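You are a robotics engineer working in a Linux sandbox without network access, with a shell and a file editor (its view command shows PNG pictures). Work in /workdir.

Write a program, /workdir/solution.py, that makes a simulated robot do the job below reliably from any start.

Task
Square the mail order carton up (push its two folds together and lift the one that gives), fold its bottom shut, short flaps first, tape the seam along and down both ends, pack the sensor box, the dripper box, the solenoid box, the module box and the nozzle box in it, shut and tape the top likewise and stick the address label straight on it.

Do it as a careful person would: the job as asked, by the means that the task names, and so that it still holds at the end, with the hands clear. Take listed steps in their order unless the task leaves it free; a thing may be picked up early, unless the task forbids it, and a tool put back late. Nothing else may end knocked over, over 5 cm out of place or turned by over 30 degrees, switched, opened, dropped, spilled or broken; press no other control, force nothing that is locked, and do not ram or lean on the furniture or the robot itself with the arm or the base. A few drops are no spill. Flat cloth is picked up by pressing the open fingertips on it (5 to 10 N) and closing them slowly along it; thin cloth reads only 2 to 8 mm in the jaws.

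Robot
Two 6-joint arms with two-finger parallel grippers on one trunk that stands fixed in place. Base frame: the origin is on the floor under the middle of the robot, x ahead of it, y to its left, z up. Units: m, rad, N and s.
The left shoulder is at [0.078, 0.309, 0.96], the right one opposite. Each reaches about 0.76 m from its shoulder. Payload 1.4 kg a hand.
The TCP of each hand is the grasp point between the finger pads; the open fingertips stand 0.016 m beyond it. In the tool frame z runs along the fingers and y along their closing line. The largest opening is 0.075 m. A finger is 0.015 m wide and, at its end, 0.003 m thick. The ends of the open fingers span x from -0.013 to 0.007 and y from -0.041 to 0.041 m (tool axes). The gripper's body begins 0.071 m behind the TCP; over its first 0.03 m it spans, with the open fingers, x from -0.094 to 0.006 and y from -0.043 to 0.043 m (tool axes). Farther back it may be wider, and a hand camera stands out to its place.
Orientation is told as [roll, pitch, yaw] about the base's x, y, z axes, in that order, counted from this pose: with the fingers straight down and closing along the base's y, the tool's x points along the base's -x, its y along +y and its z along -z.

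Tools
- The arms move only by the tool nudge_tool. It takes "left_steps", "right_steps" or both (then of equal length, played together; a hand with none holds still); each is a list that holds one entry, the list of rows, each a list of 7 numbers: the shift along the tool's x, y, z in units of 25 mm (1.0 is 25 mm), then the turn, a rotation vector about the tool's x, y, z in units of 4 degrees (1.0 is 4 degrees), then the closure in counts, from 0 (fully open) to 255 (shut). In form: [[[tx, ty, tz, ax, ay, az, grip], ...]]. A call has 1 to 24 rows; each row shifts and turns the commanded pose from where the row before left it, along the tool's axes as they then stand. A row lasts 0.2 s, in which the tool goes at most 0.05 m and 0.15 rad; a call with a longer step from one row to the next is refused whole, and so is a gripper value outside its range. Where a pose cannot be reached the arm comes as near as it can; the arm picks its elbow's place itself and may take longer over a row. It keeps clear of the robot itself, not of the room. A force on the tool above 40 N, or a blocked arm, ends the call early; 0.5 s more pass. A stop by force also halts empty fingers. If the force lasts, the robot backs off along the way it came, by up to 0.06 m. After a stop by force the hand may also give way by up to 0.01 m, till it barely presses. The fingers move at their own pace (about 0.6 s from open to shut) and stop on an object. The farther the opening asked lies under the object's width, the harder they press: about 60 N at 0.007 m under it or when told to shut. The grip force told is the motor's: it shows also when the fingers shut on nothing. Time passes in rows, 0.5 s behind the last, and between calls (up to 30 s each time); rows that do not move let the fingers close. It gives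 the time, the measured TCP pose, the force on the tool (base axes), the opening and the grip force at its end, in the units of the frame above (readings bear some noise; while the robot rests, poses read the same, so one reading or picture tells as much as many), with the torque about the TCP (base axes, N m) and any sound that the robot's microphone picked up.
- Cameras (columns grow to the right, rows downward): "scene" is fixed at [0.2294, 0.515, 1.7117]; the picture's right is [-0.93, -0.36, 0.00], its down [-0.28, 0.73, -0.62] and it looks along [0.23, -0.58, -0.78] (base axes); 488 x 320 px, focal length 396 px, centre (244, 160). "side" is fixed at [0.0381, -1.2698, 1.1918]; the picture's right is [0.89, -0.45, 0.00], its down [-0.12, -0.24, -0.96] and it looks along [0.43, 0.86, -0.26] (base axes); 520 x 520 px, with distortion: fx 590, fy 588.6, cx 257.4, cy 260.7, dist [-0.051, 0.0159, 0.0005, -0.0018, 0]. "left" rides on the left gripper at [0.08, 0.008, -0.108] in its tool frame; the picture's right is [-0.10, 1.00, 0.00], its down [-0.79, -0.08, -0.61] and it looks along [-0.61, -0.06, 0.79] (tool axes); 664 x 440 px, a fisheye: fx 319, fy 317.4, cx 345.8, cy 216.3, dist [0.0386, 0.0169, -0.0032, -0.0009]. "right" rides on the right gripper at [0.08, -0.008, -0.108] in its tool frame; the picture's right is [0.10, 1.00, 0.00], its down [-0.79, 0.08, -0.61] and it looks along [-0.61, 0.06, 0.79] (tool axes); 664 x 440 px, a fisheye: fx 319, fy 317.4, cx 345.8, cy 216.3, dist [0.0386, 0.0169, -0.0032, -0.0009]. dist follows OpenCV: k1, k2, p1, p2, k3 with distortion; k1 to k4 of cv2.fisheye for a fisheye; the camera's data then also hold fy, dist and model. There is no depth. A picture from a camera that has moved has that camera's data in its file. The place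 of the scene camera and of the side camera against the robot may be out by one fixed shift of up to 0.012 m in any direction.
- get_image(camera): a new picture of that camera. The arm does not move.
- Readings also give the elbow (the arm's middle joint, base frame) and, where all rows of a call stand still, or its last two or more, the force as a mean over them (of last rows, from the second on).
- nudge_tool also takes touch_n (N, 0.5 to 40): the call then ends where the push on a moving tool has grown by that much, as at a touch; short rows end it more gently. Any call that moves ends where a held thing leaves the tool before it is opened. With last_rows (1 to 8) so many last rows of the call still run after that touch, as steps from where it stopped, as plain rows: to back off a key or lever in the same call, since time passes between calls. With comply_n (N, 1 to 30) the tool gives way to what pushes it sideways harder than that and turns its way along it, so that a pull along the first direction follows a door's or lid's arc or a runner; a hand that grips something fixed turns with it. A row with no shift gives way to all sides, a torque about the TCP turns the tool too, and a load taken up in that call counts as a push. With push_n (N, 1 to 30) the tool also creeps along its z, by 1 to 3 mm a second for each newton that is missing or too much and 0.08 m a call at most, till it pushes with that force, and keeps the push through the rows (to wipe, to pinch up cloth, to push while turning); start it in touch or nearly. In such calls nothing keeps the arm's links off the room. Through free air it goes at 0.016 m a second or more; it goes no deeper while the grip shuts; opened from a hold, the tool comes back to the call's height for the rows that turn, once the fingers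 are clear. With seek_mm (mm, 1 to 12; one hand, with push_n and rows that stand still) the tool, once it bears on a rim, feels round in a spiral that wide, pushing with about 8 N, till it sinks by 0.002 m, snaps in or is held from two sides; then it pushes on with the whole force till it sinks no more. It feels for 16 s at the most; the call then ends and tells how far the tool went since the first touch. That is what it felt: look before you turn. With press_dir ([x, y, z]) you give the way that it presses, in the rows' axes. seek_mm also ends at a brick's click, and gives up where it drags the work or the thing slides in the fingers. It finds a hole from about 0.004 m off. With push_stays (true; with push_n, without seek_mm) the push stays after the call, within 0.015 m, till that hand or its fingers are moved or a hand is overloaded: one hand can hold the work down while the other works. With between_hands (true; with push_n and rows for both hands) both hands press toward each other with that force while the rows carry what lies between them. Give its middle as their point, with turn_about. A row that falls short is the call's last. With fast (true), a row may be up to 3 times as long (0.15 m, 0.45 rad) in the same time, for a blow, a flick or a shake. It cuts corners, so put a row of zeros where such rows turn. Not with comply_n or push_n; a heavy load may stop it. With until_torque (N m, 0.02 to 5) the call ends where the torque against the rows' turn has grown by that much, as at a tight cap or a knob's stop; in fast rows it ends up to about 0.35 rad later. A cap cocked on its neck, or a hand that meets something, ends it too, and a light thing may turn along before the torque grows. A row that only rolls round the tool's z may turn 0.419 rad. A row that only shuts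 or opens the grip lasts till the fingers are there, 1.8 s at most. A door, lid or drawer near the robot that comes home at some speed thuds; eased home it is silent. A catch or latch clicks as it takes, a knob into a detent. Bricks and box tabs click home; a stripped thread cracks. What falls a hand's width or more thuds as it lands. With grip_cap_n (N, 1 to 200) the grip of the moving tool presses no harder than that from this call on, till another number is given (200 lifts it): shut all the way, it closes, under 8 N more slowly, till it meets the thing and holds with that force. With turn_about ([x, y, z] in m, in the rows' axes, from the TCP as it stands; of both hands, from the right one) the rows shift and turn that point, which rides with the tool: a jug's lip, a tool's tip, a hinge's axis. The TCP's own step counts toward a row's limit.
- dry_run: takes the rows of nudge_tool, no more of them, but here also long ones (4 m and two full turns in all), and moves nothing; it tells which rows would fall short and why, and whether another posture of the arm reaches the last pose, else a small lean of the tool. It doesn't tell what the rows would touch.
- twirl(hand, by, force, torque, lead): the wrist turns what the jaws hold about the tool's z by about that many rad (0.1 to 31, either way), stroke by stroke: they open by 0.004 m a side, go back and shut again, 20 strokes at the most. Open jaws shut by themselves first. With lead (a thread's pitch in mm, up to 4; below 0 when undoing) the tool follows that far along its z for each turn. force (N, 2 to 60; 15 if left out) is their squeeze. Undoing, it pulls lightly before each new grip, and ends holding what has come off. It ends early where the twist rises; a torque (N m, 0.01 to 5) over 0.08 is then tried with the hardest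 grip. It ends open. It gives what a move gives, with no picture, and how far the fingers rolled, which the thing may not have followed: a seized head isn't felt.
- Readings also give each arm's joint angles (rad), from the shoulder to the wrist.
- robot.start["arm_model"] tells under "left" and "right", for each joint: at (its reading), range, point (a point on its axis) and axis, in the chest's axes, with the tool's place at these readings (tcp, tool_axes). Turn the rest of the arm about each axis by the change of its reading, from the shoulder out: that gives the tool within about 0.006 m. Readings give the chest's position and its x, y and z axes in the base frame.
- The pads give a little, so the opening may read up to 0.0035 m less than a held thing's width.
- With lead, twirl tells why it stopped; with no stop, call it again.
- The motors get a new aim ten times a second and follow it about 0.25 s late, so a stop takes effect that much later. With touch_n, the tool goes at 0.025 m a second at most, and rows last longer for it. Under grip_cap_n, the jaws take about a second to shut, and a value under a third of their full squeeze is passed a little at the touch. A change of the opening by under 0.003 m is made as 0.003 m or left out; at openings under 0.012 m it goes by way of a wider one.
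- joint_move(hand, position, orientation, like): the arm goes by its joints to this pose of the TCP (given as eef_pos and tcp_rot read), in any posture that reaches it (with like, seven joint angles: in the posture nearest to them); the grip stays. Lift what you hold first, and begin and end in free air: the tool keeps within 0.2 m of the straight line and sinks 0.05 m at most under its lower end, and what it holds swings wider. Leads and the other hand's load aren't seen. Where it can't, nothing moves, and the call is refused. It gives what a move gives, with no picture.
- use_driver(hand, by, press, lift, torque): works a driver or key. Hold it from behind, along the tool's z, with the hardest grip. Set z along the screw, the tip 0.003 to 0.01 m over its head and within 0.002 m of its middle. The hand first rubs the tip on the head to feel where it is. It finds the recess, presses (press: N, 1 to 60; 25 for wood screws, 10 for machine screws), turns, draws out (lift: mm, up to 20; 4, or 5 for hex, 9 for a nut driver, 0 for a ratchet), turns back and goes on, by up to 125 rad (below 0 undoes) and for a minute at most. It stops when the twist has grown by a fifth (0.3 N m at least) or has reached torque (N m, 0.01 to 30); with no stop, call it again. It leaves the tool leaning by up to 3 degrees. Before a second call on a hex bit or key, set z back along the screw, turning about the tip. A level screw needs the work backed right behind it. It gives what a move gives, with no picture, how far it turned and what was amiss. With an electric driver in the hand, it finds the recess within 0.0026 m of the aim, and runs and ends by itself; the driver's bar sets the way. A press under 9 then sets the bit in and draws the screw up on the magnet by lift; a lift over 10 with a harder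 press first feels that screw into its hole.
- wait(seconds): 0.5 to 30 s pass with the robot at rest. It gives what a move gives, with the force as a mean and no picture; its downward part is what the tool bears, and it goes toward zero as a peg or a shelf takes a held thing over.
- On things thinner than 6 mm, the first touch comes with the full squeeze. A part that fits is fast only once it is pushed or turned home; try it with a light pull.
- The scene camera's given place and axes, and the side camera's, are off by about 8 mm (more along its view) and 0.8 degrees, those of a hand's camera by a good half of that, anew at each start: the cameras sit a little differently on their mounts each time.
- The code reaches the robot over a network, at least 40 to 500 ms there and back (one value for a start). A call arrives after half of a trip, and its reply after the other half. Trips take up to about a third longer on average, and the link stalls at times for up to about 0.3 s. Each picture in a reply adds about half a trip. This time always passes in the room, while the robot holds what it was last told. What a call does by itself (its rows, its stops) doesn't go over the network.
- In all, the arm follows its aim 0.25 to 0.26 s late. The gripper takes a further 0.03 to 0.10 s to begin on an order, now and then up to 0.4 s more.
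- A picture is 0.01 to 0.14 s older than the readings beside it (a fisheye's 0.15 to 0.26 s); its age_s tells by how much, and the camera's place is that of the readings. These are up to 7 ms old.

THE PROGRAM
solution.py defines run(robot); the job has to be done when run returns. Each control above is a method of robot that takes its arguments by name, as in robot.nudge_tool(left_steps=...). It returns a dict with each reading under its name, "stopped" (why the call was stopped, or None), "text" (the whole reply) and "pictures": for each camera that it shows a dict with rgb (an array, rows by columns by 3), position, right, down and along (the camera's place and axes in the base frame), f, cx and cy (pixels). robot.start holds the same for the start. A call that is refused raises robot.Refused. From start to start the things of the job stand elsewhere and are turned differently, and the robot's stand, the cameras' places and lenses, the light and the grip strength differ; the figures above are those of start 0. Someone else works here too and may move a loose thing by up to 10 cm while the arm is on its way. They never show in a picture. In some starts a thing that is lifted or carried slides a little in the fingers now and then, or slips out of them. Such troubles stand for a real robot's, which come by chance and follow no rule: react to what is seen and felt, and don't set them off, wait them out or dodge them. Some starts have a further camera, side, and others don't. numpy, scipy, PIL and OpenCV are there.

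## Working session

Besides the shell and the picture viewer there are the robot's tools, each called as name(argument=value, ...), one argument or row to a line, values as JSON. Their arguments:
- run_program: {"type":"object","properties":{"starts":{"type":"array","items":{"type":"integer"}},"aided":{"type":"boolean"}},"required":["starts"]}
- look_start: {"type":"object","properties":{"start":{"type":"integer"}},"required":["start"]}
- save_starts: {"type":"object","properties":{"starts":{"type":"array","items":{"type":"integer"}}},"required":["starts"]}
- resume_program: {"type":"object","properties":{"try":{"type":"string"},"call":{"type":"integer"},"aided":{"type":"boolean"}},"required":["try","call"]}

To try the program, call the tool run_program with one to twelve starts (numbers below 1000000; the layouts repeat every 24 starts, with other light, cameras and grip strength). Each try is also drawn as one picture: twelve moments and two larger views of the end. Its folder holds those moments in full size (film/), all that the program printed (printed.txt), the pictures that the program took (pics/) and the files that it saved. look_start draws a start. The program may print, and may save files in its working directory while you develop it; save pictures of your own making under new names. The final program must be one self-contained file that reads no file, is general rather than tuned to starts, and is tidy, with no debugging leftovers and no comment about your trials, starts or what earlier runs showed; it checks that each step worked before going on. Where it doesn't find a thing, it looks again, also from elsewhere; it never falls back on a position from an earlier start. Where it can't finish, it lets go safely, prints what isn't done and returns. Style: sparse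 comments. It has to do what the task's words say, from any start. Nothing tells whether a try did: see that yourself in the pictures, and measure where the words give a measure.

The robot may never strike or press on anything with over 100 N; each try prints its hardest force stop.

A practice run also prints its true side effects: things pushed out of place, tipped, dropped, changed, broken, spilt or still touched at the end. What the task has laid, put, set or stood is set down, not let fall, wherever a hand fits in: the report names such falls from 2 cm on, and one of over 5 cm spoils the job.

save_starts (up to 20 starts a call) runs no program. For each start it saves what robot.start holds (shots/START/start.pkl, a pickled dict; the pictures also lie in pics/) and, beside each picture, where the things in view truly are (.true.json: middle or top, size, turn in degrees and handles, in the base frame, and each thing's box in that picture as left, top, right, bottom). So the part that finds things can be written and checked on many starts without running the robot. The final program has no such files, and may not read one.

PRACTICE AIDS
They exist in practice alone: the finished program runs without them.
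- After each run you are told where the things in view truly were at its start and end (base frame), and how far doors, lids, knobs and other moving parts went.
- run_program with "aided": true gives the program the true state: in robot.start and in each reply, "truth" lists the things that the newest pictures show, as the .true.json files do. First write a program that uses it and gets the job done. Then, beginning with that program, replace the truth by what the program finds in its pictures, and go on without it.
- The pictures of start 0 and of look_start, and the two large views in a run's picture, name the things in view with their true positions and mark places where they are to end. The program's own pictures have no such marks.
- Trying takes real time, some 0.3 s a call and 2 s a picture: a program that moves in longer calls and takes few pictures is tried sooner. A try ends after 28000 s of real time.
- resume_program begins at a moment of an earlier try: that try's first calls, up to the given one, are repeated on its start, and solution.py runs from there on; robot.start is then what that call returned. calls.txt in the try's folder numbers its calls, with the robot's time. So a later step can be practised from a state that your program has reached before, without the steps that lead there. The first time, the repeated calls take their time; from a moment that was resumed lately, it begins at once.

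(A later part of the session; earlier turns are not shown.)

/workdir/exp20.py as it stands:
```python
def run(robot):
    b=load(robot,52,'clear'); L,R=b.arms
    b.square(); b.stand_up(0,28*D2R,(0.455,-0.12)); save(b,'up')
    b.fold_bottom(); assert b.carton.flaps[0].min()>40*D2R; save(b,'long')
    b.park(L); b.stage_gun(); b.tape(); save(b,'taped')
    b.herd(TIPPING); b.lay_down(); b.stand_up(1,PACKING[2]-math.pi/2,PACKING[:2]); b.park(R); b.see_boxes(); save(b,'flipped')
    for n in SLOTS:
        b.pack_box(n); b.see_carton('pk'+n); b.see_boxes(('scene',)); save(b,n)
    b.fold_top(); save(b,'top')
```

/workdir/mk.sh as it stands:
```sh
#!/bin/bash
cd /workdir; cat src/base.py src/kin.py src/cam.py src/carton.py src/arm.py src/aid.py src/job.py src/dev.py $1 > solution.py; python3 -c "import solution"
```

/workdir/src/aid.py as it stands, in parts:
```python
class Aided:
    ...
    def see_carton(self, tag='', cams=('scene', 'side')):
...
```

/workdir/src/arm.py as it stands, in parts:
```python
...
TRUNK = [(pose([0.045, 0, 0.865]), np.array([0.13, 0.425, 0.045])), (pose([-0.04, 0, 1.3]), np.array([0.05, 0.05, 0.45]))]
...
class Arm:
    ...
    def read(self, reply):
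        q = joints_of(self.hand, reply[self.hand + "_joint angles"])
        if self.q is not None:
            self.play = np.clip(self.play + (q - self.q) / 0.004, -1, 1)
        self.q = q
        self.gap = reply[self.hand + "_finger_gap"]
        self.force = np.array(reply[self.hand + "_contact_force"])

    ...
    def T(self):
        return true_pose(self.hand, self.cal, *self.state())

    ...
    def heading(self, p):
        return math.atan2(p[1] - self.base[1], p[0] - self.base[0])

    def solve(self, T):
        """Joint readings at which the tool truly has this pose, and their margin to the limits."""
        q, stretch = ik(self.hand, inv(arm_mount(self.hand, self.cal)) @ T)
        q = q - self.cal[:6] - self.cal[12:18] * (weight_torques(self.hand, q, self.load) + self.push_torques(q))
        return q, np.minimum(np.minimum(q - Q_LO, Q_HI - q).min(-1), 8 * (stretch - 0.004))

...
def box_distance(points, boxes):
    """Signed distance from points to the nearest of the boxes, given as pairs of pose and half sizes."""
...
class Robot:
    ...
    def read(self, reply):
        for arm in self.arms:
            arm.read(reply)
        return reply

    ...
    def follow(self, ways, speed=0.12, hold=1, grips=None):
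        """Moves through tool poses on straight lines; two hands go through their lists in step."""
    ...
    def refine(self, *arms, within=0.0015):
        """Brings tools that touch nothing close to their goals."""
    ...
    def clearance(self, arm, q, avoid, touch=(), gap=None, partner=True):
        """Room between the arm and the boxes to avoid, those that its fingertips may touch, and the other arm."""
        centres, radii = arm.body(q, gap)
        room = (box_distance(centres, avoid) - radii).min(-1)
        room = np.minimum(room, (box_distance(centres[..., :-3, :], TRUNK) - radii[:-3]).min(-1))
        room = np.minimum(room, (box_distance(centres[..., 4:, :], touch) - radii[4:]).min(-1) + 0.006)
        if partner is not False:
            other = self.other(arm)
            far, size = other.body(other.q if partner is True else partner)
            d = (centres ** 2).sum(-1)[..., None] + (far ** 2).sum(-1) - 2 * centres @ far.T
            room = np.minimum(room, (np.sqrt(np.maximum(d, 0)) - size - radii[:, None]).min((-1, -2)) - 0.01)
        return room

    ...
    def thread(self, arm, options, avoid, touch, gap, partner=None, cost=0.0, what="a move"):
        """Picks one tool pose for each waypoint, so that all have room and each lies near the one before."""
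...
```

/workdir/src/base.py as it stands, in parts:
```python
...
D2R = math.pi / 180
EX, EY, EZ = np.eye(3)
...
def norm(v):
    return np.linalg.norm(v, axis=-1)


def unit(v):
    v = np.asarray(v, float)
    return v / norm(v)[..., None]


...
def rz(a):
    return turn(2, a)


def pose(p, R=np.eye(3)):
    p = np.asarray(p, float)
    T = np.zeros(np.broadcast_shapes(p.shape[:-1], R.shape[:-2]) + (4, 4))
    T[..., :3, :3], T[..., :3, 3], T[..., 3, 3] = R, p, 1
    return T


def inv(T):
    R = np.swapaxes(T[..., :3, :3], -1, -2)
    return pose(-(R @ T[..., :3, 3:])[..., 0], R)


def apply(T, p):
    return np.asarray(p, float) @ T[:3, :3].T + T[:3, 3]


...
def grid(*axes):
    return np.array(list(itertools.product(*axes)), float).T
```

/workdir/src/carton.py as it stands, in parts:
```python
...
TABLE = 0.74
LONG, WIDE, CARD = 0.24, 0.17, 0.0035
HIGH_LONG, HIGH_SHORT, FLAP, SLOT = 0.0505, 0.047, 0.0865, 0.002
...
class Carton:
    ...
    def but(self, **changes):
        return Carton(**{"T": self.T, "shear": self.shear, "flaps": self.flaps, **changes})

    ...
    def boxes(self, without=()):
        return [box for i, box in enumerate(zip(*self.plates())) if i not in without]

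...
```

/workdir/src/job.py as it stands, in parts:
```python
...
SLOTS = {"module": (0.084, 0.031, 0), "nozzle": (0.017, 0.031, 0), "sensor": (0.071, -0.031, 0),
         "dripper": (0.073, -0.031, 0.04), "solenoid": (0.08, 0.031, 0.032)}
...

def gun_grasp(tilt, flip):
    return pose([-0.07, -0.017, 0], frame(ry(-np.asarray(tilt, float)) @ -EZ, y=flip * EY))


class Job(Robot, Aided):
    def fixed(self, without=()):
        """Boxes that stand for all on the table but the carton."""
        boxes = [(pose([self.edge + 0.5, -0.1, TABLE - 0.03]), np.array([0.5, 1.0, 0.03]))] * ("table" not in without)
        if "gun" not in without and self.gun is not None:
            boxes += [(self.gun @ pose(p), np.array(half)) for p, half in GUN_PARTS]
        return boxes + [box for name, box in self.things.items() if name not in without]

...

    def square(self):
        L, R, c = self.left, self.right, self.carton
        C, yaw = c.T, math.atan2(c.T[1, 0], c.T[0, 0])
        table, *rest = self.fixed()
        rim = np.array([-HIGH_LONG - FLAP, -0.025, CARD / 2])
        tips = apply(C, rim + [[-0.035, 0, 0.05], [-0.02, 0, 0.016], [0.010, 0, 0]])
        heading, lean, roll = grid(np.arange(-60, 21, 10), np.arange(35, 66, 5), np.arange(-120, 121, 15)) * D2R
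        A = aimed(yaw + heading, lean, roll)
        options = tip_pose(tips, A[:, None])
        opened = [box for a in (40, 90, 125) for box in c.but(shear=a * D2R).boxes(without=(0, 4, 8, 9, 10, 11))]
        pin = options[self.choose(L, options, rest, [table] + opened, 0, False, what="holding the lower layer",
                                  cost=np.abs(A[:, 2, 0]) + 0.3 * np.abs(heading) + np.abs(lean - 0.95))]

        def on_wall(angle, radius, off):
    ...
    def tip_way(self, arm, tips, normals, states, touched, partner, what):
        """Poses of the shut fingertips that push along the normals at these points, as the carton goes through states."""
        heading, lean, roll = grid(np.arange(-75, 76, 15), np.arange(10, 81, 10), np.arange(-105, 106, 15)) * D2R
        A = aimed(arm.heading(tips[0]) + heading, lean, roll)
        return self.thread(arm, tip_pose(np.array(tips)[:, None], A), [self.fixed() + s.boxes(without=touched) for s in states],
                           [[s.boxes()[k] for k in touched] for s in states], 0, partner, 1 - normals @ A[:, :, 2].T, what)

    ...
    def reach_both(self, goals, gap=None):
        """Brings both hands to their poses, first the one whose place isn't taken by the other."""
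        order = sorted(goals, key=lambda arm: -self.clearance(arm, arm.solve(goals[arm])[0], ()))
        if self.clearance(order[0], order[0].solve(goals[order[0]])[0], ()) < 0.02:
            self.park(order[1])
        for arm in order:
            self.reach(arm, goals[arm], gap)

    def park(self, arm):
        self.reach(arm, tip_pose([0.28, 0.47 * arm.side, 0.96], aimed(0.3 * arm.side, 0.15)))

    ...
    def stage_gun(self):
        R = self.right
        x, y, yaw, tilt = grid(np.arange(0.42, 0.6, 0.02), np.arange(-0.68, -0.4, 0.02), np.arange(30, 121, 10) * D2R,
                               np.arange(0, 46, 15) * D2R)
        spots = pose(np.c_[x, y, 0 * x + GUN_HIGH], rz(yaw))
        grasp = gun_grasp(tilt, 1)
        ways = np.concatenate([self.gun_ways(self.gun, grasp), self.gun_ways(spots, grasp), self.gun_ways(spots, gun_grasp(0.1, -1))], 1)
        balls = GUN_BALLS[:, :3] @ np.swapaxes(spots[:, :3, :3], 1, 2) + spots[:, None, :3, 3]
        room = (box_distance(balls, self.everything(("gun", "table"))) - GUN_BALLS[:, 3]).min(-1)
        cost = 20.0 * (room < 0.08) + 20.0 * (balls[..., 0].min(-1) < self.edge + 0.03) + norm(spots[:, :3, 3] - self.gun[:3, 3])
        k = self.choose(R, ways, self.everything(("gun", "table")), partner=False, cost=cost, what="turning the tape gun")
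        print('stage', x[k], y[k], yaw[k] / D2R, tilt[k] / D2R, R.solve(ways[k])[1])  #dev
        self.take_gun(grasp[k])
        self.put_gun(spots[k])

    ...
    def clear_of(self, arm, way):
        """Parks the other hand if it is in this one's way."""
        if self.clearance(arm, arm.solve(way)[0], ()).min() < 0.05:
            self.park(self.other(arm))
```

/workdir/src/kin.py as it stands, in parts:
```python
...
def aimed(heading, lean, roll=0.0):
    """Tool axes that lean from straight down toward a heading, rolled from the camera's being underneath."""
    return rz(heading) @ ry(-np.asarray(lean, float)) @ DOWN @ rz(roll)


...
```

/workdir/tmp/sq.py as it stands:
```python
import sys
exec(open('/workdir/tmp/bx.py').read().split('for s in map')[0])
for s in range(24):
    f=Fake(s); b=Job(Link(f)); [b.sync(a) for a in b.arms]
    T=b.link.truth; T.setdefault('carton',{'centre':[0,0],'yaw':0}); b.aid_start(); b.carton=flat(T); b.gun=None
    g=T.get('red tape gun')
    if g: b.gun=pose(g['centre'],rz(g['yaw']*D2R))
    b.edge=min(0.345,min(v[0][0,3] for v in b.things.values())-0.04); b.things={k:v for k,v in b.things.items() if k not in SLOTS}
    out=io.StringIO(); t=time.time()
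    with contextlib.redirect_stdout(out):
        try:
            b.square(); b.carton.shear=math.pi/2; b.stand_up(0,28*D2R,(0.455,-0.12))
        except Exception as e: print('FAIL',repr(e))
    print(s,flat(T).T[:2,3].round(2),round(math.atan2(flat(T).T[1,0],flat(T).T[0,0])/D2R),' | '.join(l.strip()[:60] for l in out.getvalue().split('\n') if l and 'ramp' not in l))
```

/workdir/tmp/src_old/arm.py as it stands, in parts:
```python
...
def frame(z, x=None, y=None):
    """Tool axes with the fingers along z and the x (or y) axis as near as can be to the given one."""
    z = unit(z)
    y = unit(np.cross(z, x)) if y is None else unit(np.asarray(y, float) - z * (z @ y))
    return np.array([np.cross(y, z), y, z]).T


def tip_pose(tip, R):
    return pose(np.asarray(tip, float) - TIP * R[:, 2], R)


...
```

```bash
cd /workdir && python3 - <<'E'
s=open('src/job.py').read()
def sub(old,new,n=1):
    global s
    assert old in s, old
    s=s.replace(old,new) if n==0 else s.replace(old,new,n)
sub('''    def square(self):''','''    def flat_plan(self):
        """How far to push the flat carton sideways, then ahead and round, so that both hands can work on it."""
        M = self.carton.middle
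        yaw = math.atan2(M[1, 0], M[0, 0])
        side, ahead, turn = grid(np.arange(-24, 10, 2) / 100, np.arange(-8, 25) / 100, np.arange(-50, 31, 4) * D2R + 2 * D2R)
        moves = pose(np.outer(side, EY)) @ arc(ahead, turn)
        front = M @ moves @ inv(M) @ self.carton.T
        x, y = front[:, 0, 3], front[:, 1, 3]
        off = (np.maximum(0.535 + 0.5 * np.maximum(y + 0.25, 0) - x, 0) + np.maximum(x - 0.57, 0) + np.maximum(-0.28 - y, 0)
               + 0.15 * np.maximum(np.abs(yaw + turn + 0.15) - 0.1, 0))
        cost = 10 * off + np.abs(side) + np.abs(ahead) + 0.12 * (side != 0) + 0.12 * (ahead != 0) + 9 * (0.11 * np.abs(turn) > np.abs(ahead) + 1e-6)
        best = np.argsort(cost)[:400]
        rim = grid((-1, 0, 1), np.linspace(-1, 1, 7), (0,)).T * [HIGH_LONG + FLAP, (LONG + WIDE) / 2, 0] + [0, 0, 0.02]
        ends = M @ moves[best]
        room = box_distance(rim @ np.swapaxes(ends[:, :3, :3], 1, 2) + ends[:, None, :3, 3], self.fixed(("table", *SLOTS))).min(-1)
        k = best[np.argmin(cost[best] + 20 * np.maximum(0.025 - room, 0))]
        return side[k], ahead[k], turn[k]

    def push_flat(self, contacts, normal, moves):
        """Pushes the flat carton by fingertips at points of its rim through moves, all given in its middle's frame."""
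        c, M = self.carton, self.carton.middle
        frames = M @ np.concatenate([moves[:1], moves[:1], moves, moves[-1:]])
        back, up = np.r_[0.03, 0.02, [0] * len(moves), 0.02], np.r_[0.04, [0.003] * (len(moves) + 1), 0.03]
        states = [c.but(T=F @ inv(M) @ c.T) for F in frames]
        ways, partner = {}, None
        for arm, point in contacts.items():
            tips = [np.r_[apply(F, point - b * normal)[:2], TABLE + u] for F, b, u in zip(frames, back, up)]
            normals = unit(frames[:, :3, :3] @ normal - 2 * EZ)
            ways[arm] = self.tip_way(arm, tips, normals, states, range(12), partner, "pushing the flat carton")
            partner = arm.solve(ways[arm])[0]
        self.reach_both({arm: way[0] for arm, way in ways.items()}, 0)
        self.follow({arm: way[1] for arm, way in ways.items()}, 0.06)
        self.refine(*ways, within=0.002)
        self.follow({arm: way[2:] for arm, way in ways.items()}, 0.06)
        self.carton = states[-1]
        self.see_carton('pushed')

    def place_flat(self):
        for _ in range(6):
            side, ahead, turn = self.flat_plan()
            print('flat', self.carton.T[:2, 3], side, ahead, turn / D2R)  #dev
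            if side:
                normal, stroke = np.sign(side) * EY, np.linspace(0, min(abs(side), 0.1), 3)
                self.push_flat({self.arms[int(side > 0)]: -normal * (LONG + WIDE + CARD) / 2}, normal, pose(np.outer(stroke, normal)))
            elif ahead:
                normal, t = np.sign(ahead) * EX, np.linspace(0, 1, 4)
                self.push_flat({arm: 0.14 * arm.side * EY - (HIGH_LONG + FLAP) * normal for arm in self.arms}, normal, arc(ahead * t, turn * t))
            else:
                return

    def square(self):''')
sub('''        return self.thread(arm, tip_pose(np.array(tips)[:, None], A), [self.fixed() + s.boxes(without=touched) for s in states],
                           [[s.boxes()[k] for k in touched] for s in states], 0,''','''        table, *rest = self.fixed()
        return self.thread(arm, tip_pose(np.array(tips)[:, None], A), [rest + s.boxes(without=touched) for s in states],
                           [[table] + [s.boxes()[k] for k in touched] for s in states], 0,''')
sub("np.arange(10, 81, 10), np.arange(-105, 106, 15)) * D2R\n        A = aimed(arm.heading(tips[0])","np.arange(0, 81, 10), np.arange(-105, 106, 15)) * D2R\n        A = aimed(arm.heading(tips[0])")
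sub('''def gun_grasp(tilt, flip):''','''def arc(length, turn):
    return pose((length * np.sinc(turn / 2 / math.pi))[:, None] * rz(turn / 2)[..., 0], rz(turn))


def gun_grasp(tilt, flip):''')
sub('''        order = sorted(goals, key=lambda arm: -self.clearance(arm, arm.solve(goals[arm])[0], ()))
        if self.clearance(order[0], order[0].solve(goals[order[0]])[0], ()) < 0.02:
            self.park(order[1])''','''        order = sorted(goals, key=lambda arm: -self.clearance(arm, arm.solve(goals[arm])[0], ()))
        self.clear_of(order[0], goals[order[0]][None])''')
sub("np.arange(0.42, 0.6, 0.02), np.arange(-0.68, -0.4, 0.02), np.arange(30, 121, 10) * D2R","np.arange(0.38, 0.6, 0.02), np.arange(-0.8, -0.6, 0.02), np.arange(0, 101, 10) * D2R")
sub("norm(spots[:, :3, 3] - self.gun[:3, 3])","8 * np.maximum(balls[..., 1].max(-1) + 0.65, 0)")
open('src/job.py','w').write(s)
s=open('src/arm.py').read()
sub('''        room = np.minimum(room, (box_distance(centres[..., :-3, :], TRUNK) - radii[:-3]).min(-1))
''','''        if len(avoid):
            room = np.minimum(room, (box_distance(centres[..., :-3, :], TRUNK) - radii[:-3]).min(-1))
''')
open('src/arm.py','w').write(s)
E
./mk.sh exp20.py; sed -i 's/b.square(); b.carton.shear/b.stage_gun() if g else 0; b.place_flat(); b.square(); b.carton.shear/; s/\[:60\]/[:50]/; s/b.aid_start();/b.aid_start(); del b.things["board"];/' tmp/sq.py; python3 tmp/sq.py | sed 's/  */ /g; s/00000*[0-9]*//g' | cut -c1-420
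```

```text
0 [ 0.53 -0.2 ] 0 flat [ 0.53 -0.195] 0.0 0.02 -8.0 | flat [ 0.562 -0.197] 0.0 0.0 0.0
1 [ 0.48 -0.2 ] 5 flat [ 0.48 -0.203] 0.0 0.05 -20.0 | flat [ 0.559 -0.211] 0.0 0.0 0.0
2 [ 0.5 -0.17] 8 flat [ 0.502 -0.171] 0.0 0.04 -20.0 | flat [ 0.571 -0.174] 0.0 0.0 0.0 | tight standing the carton up left 0.59 0.12
3 [ 0.53 -0.25] 0 flat [ 0.53 -0.245] 0.0 0.01 -4. | flat [ 0.546 -0.246] 0.0 0.0 0.0
4 [ 0.46 -0.24] 18 flat [ 0.46 -0.242] 0.0 0.05 -24.0 | flat [ 0.545 -0.233] 0.0 0.0 0.0
5 [ 0.53 -0.21] -11 flat [ 0.528 -0.208] 0.0 0.03 0.0 | flat [ 0.558 -0.214] 0.0 0.0 0.0
6 [ 0.46 -0.13] 31 flat [ 0.461 -0.129] -0.16 -0.07 -36.0 | flat [ 0.512 -0.215] -0.06 -0.07 -36.0 | flat [ 0.543 -0.266] 0.0 -0.07 -36.0 | tight pushing the flat carton left -11.03 | FAIL Failed('the left arm has no posture for pushi
7 [ 0.4 -0.12] 15 flat [ 0.402 -0.117] -0.08 0.11 -24.0 | flat [ 0.424 -0.194] 0.0 0.11 -24.0 | flat [ 0.568 -0.186] 0.0 0.0 0.0
8 [ 0.37 -0.13] 10 flat [ 0.366 -0.134] -0.06 0.15 -24.0 | flat [ 0.376 -0.193] 0.0 0.15 -24.0 | flat [ 0.561 -0.199] 0.0 0.0 0.0
9 [ 0.5 -0.16] -26 flat [ 0.502 -0.161] 0.0 0.09 12.0 | flat [ 0.569 -0.185] 0.0 0.0 0.0
10 [ 0.53 -0.22] 8 flat [ 0.525 -0.219] 0.0 0.03 -12.0 | flat [ 0.573 -0.217] 0.0 0.0 0.0
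11 [ 0.46 -0.1 ] -3 flat [ 0.459 -0.104] -0.08 0.09 -12.0 | flat [ 0.456 -0.184] 0.0 0.09 -12.0 | flat [ 0.562 -0.2 ] 0.0 0.0 0.0
12 [ 0.47 -0.06] 13 flat [ 0.473 -0.06 ] -0.14 0.04 -16.0 | flat [ 0.496 -0.158] 0.0 0.05 -24.0 | flat [ 0.581 -0.156] 0.0 0.0 0.0 | tight standing the carton up left 0.52 0.1
13 [ 0.48 -0.1 ] 0 flat [ 0.48 -0.095] -0.08 0.07 -12.0 | flat [ 0.48 -0.175] 0.0 0.07 -12.0 | flat [ 0.567 -0.184] 0.0 0.0 0.0
14 [ 0.53 -0.2 ] 0 flat [ 0.53 -0.195] 0.0 0.02 -8.0 | flat [ 0.562 -0.197] 0.0 0.0 0.0
15 [ 0.48 -0.15] 0 flat [ 0.48 -0.145] 0.0 0.08 -12.0 | flat [ 0.577 -0.155] 0.0 0.0 0.0 | tight standing the carton up left 0.48 0.1
16 [ 0.48 -0.05] 0 flat [ 0.48 -0.045] -0.14 0.07 -12.0 | flat [ 0.48 -0.145] 0.0 0.08 -12.0 | flat [ 0.577 -0.155] 0.0 0.0 0.0 | tight standing the carton up left 0.48 0.1
17 [ 0.48 -0.2 ] 0 flat [ 0.48 -0.195] 0.0 0.07 -8.0 | flat [ 0.562 -0.201] 0.0 0.0 0.0
18 [ 0.47 -0.14] 13 flat [ 0.47 -0.139] -0.06 0.05 -24.0 | flat [ 0.484 -0.198] 0.0 0.05 -24.0 | flat [ 0.569 -0.196] 0.0 0.0 0.0
19 [ 0.41 -0.22] -3 flat [ 0.413 -0.217] 0.0 0.12 -8.0 | flat [ 0.544 -0.233] 0.0 0.0 0.0
20 [ 0.48 -0.22] 2 flat [ 0.485 -0.217] 0.0 0.04 -16.0 | flat [ 0.548 -0.225] 0.0 0.0 0.0
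21 [ 0.5 -0.22] 8 flat [ 0.505 -0.225] 0.0 0.03 -12.0 | flat [ 0.553 -0.223] 0.0 0.0 0.0
22 [ 0.5 -0.27] 7 flat [ 0.497 -0.266] 0.0 0.04 -16.0 | flat [ 0.56 -0.267] 0.0 0.0 0.0
23 [ 0.37 -0.18] 18 flat [ 0.37 -0.184] 0.0 0.16 -32.0 | flat [ 0.574 -0.177] 0.0 0.0 0.0
```

```bash
cd /workdir && ls && wc -l src/*.py && cat mk.sh && cat exp20.py 2>/dev/null || cat src/exp20.py
```

```text
exp1.py
exp10.py
exp11.py
exp12.py
exp13.py
exp14.py
exp15.py
exp16.py
exp17.py
exp18.py
exp19.py
exp2.py
exp20.py
exp3.py
exp4.py
exp5.py
exp6.py
exp7.py
exp8.py
exp9.py
last.sh
mk.sh
mont.py
pics
runs
shots
solution.py
src
start0
tmp
   48 src/aid.py
  356 src/arm.py
   91 src/base.py
   59 src/cam.py
  123 src/carton.py
   79 src/dev.py
  768 src/job.py
   68 src/kin.py
 1592 total
#!/bin/bash
cd /workdir; cat src/base.py src/kin.py src/cam.py src/carton.py src/arm.py src/aid.py src/job.py src/dev.py $1 > solution.py; python3 -c "import solution"
def run(robot):
    b=load(robot,52,'clear'); L,R=b.arms
    b.square(); b.stand_up(0,28*D2R,(0.455,-0.12)); save(b,'up')
    b.fold_bottom(); assert b.carton.flaps[0].min()>40*D2R; save(b,'long')
    b.park(L); b.stage_gun(); b.tape(); save(b,'taped')
    b.herd(TIPPING); b.lay_down(); b.stand_up(1,PACKING[2]-math.pi/2,PACKING[:2]); b.park(R); b.see_boxes(); save(b,'flipped')
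    for n in SLOTS:
        b.pack_box(n); b.see_carton('pk'+n); b.see_boxes(('scene',)); save(b,n)
    b.fold_top(); save(b,'top')
```

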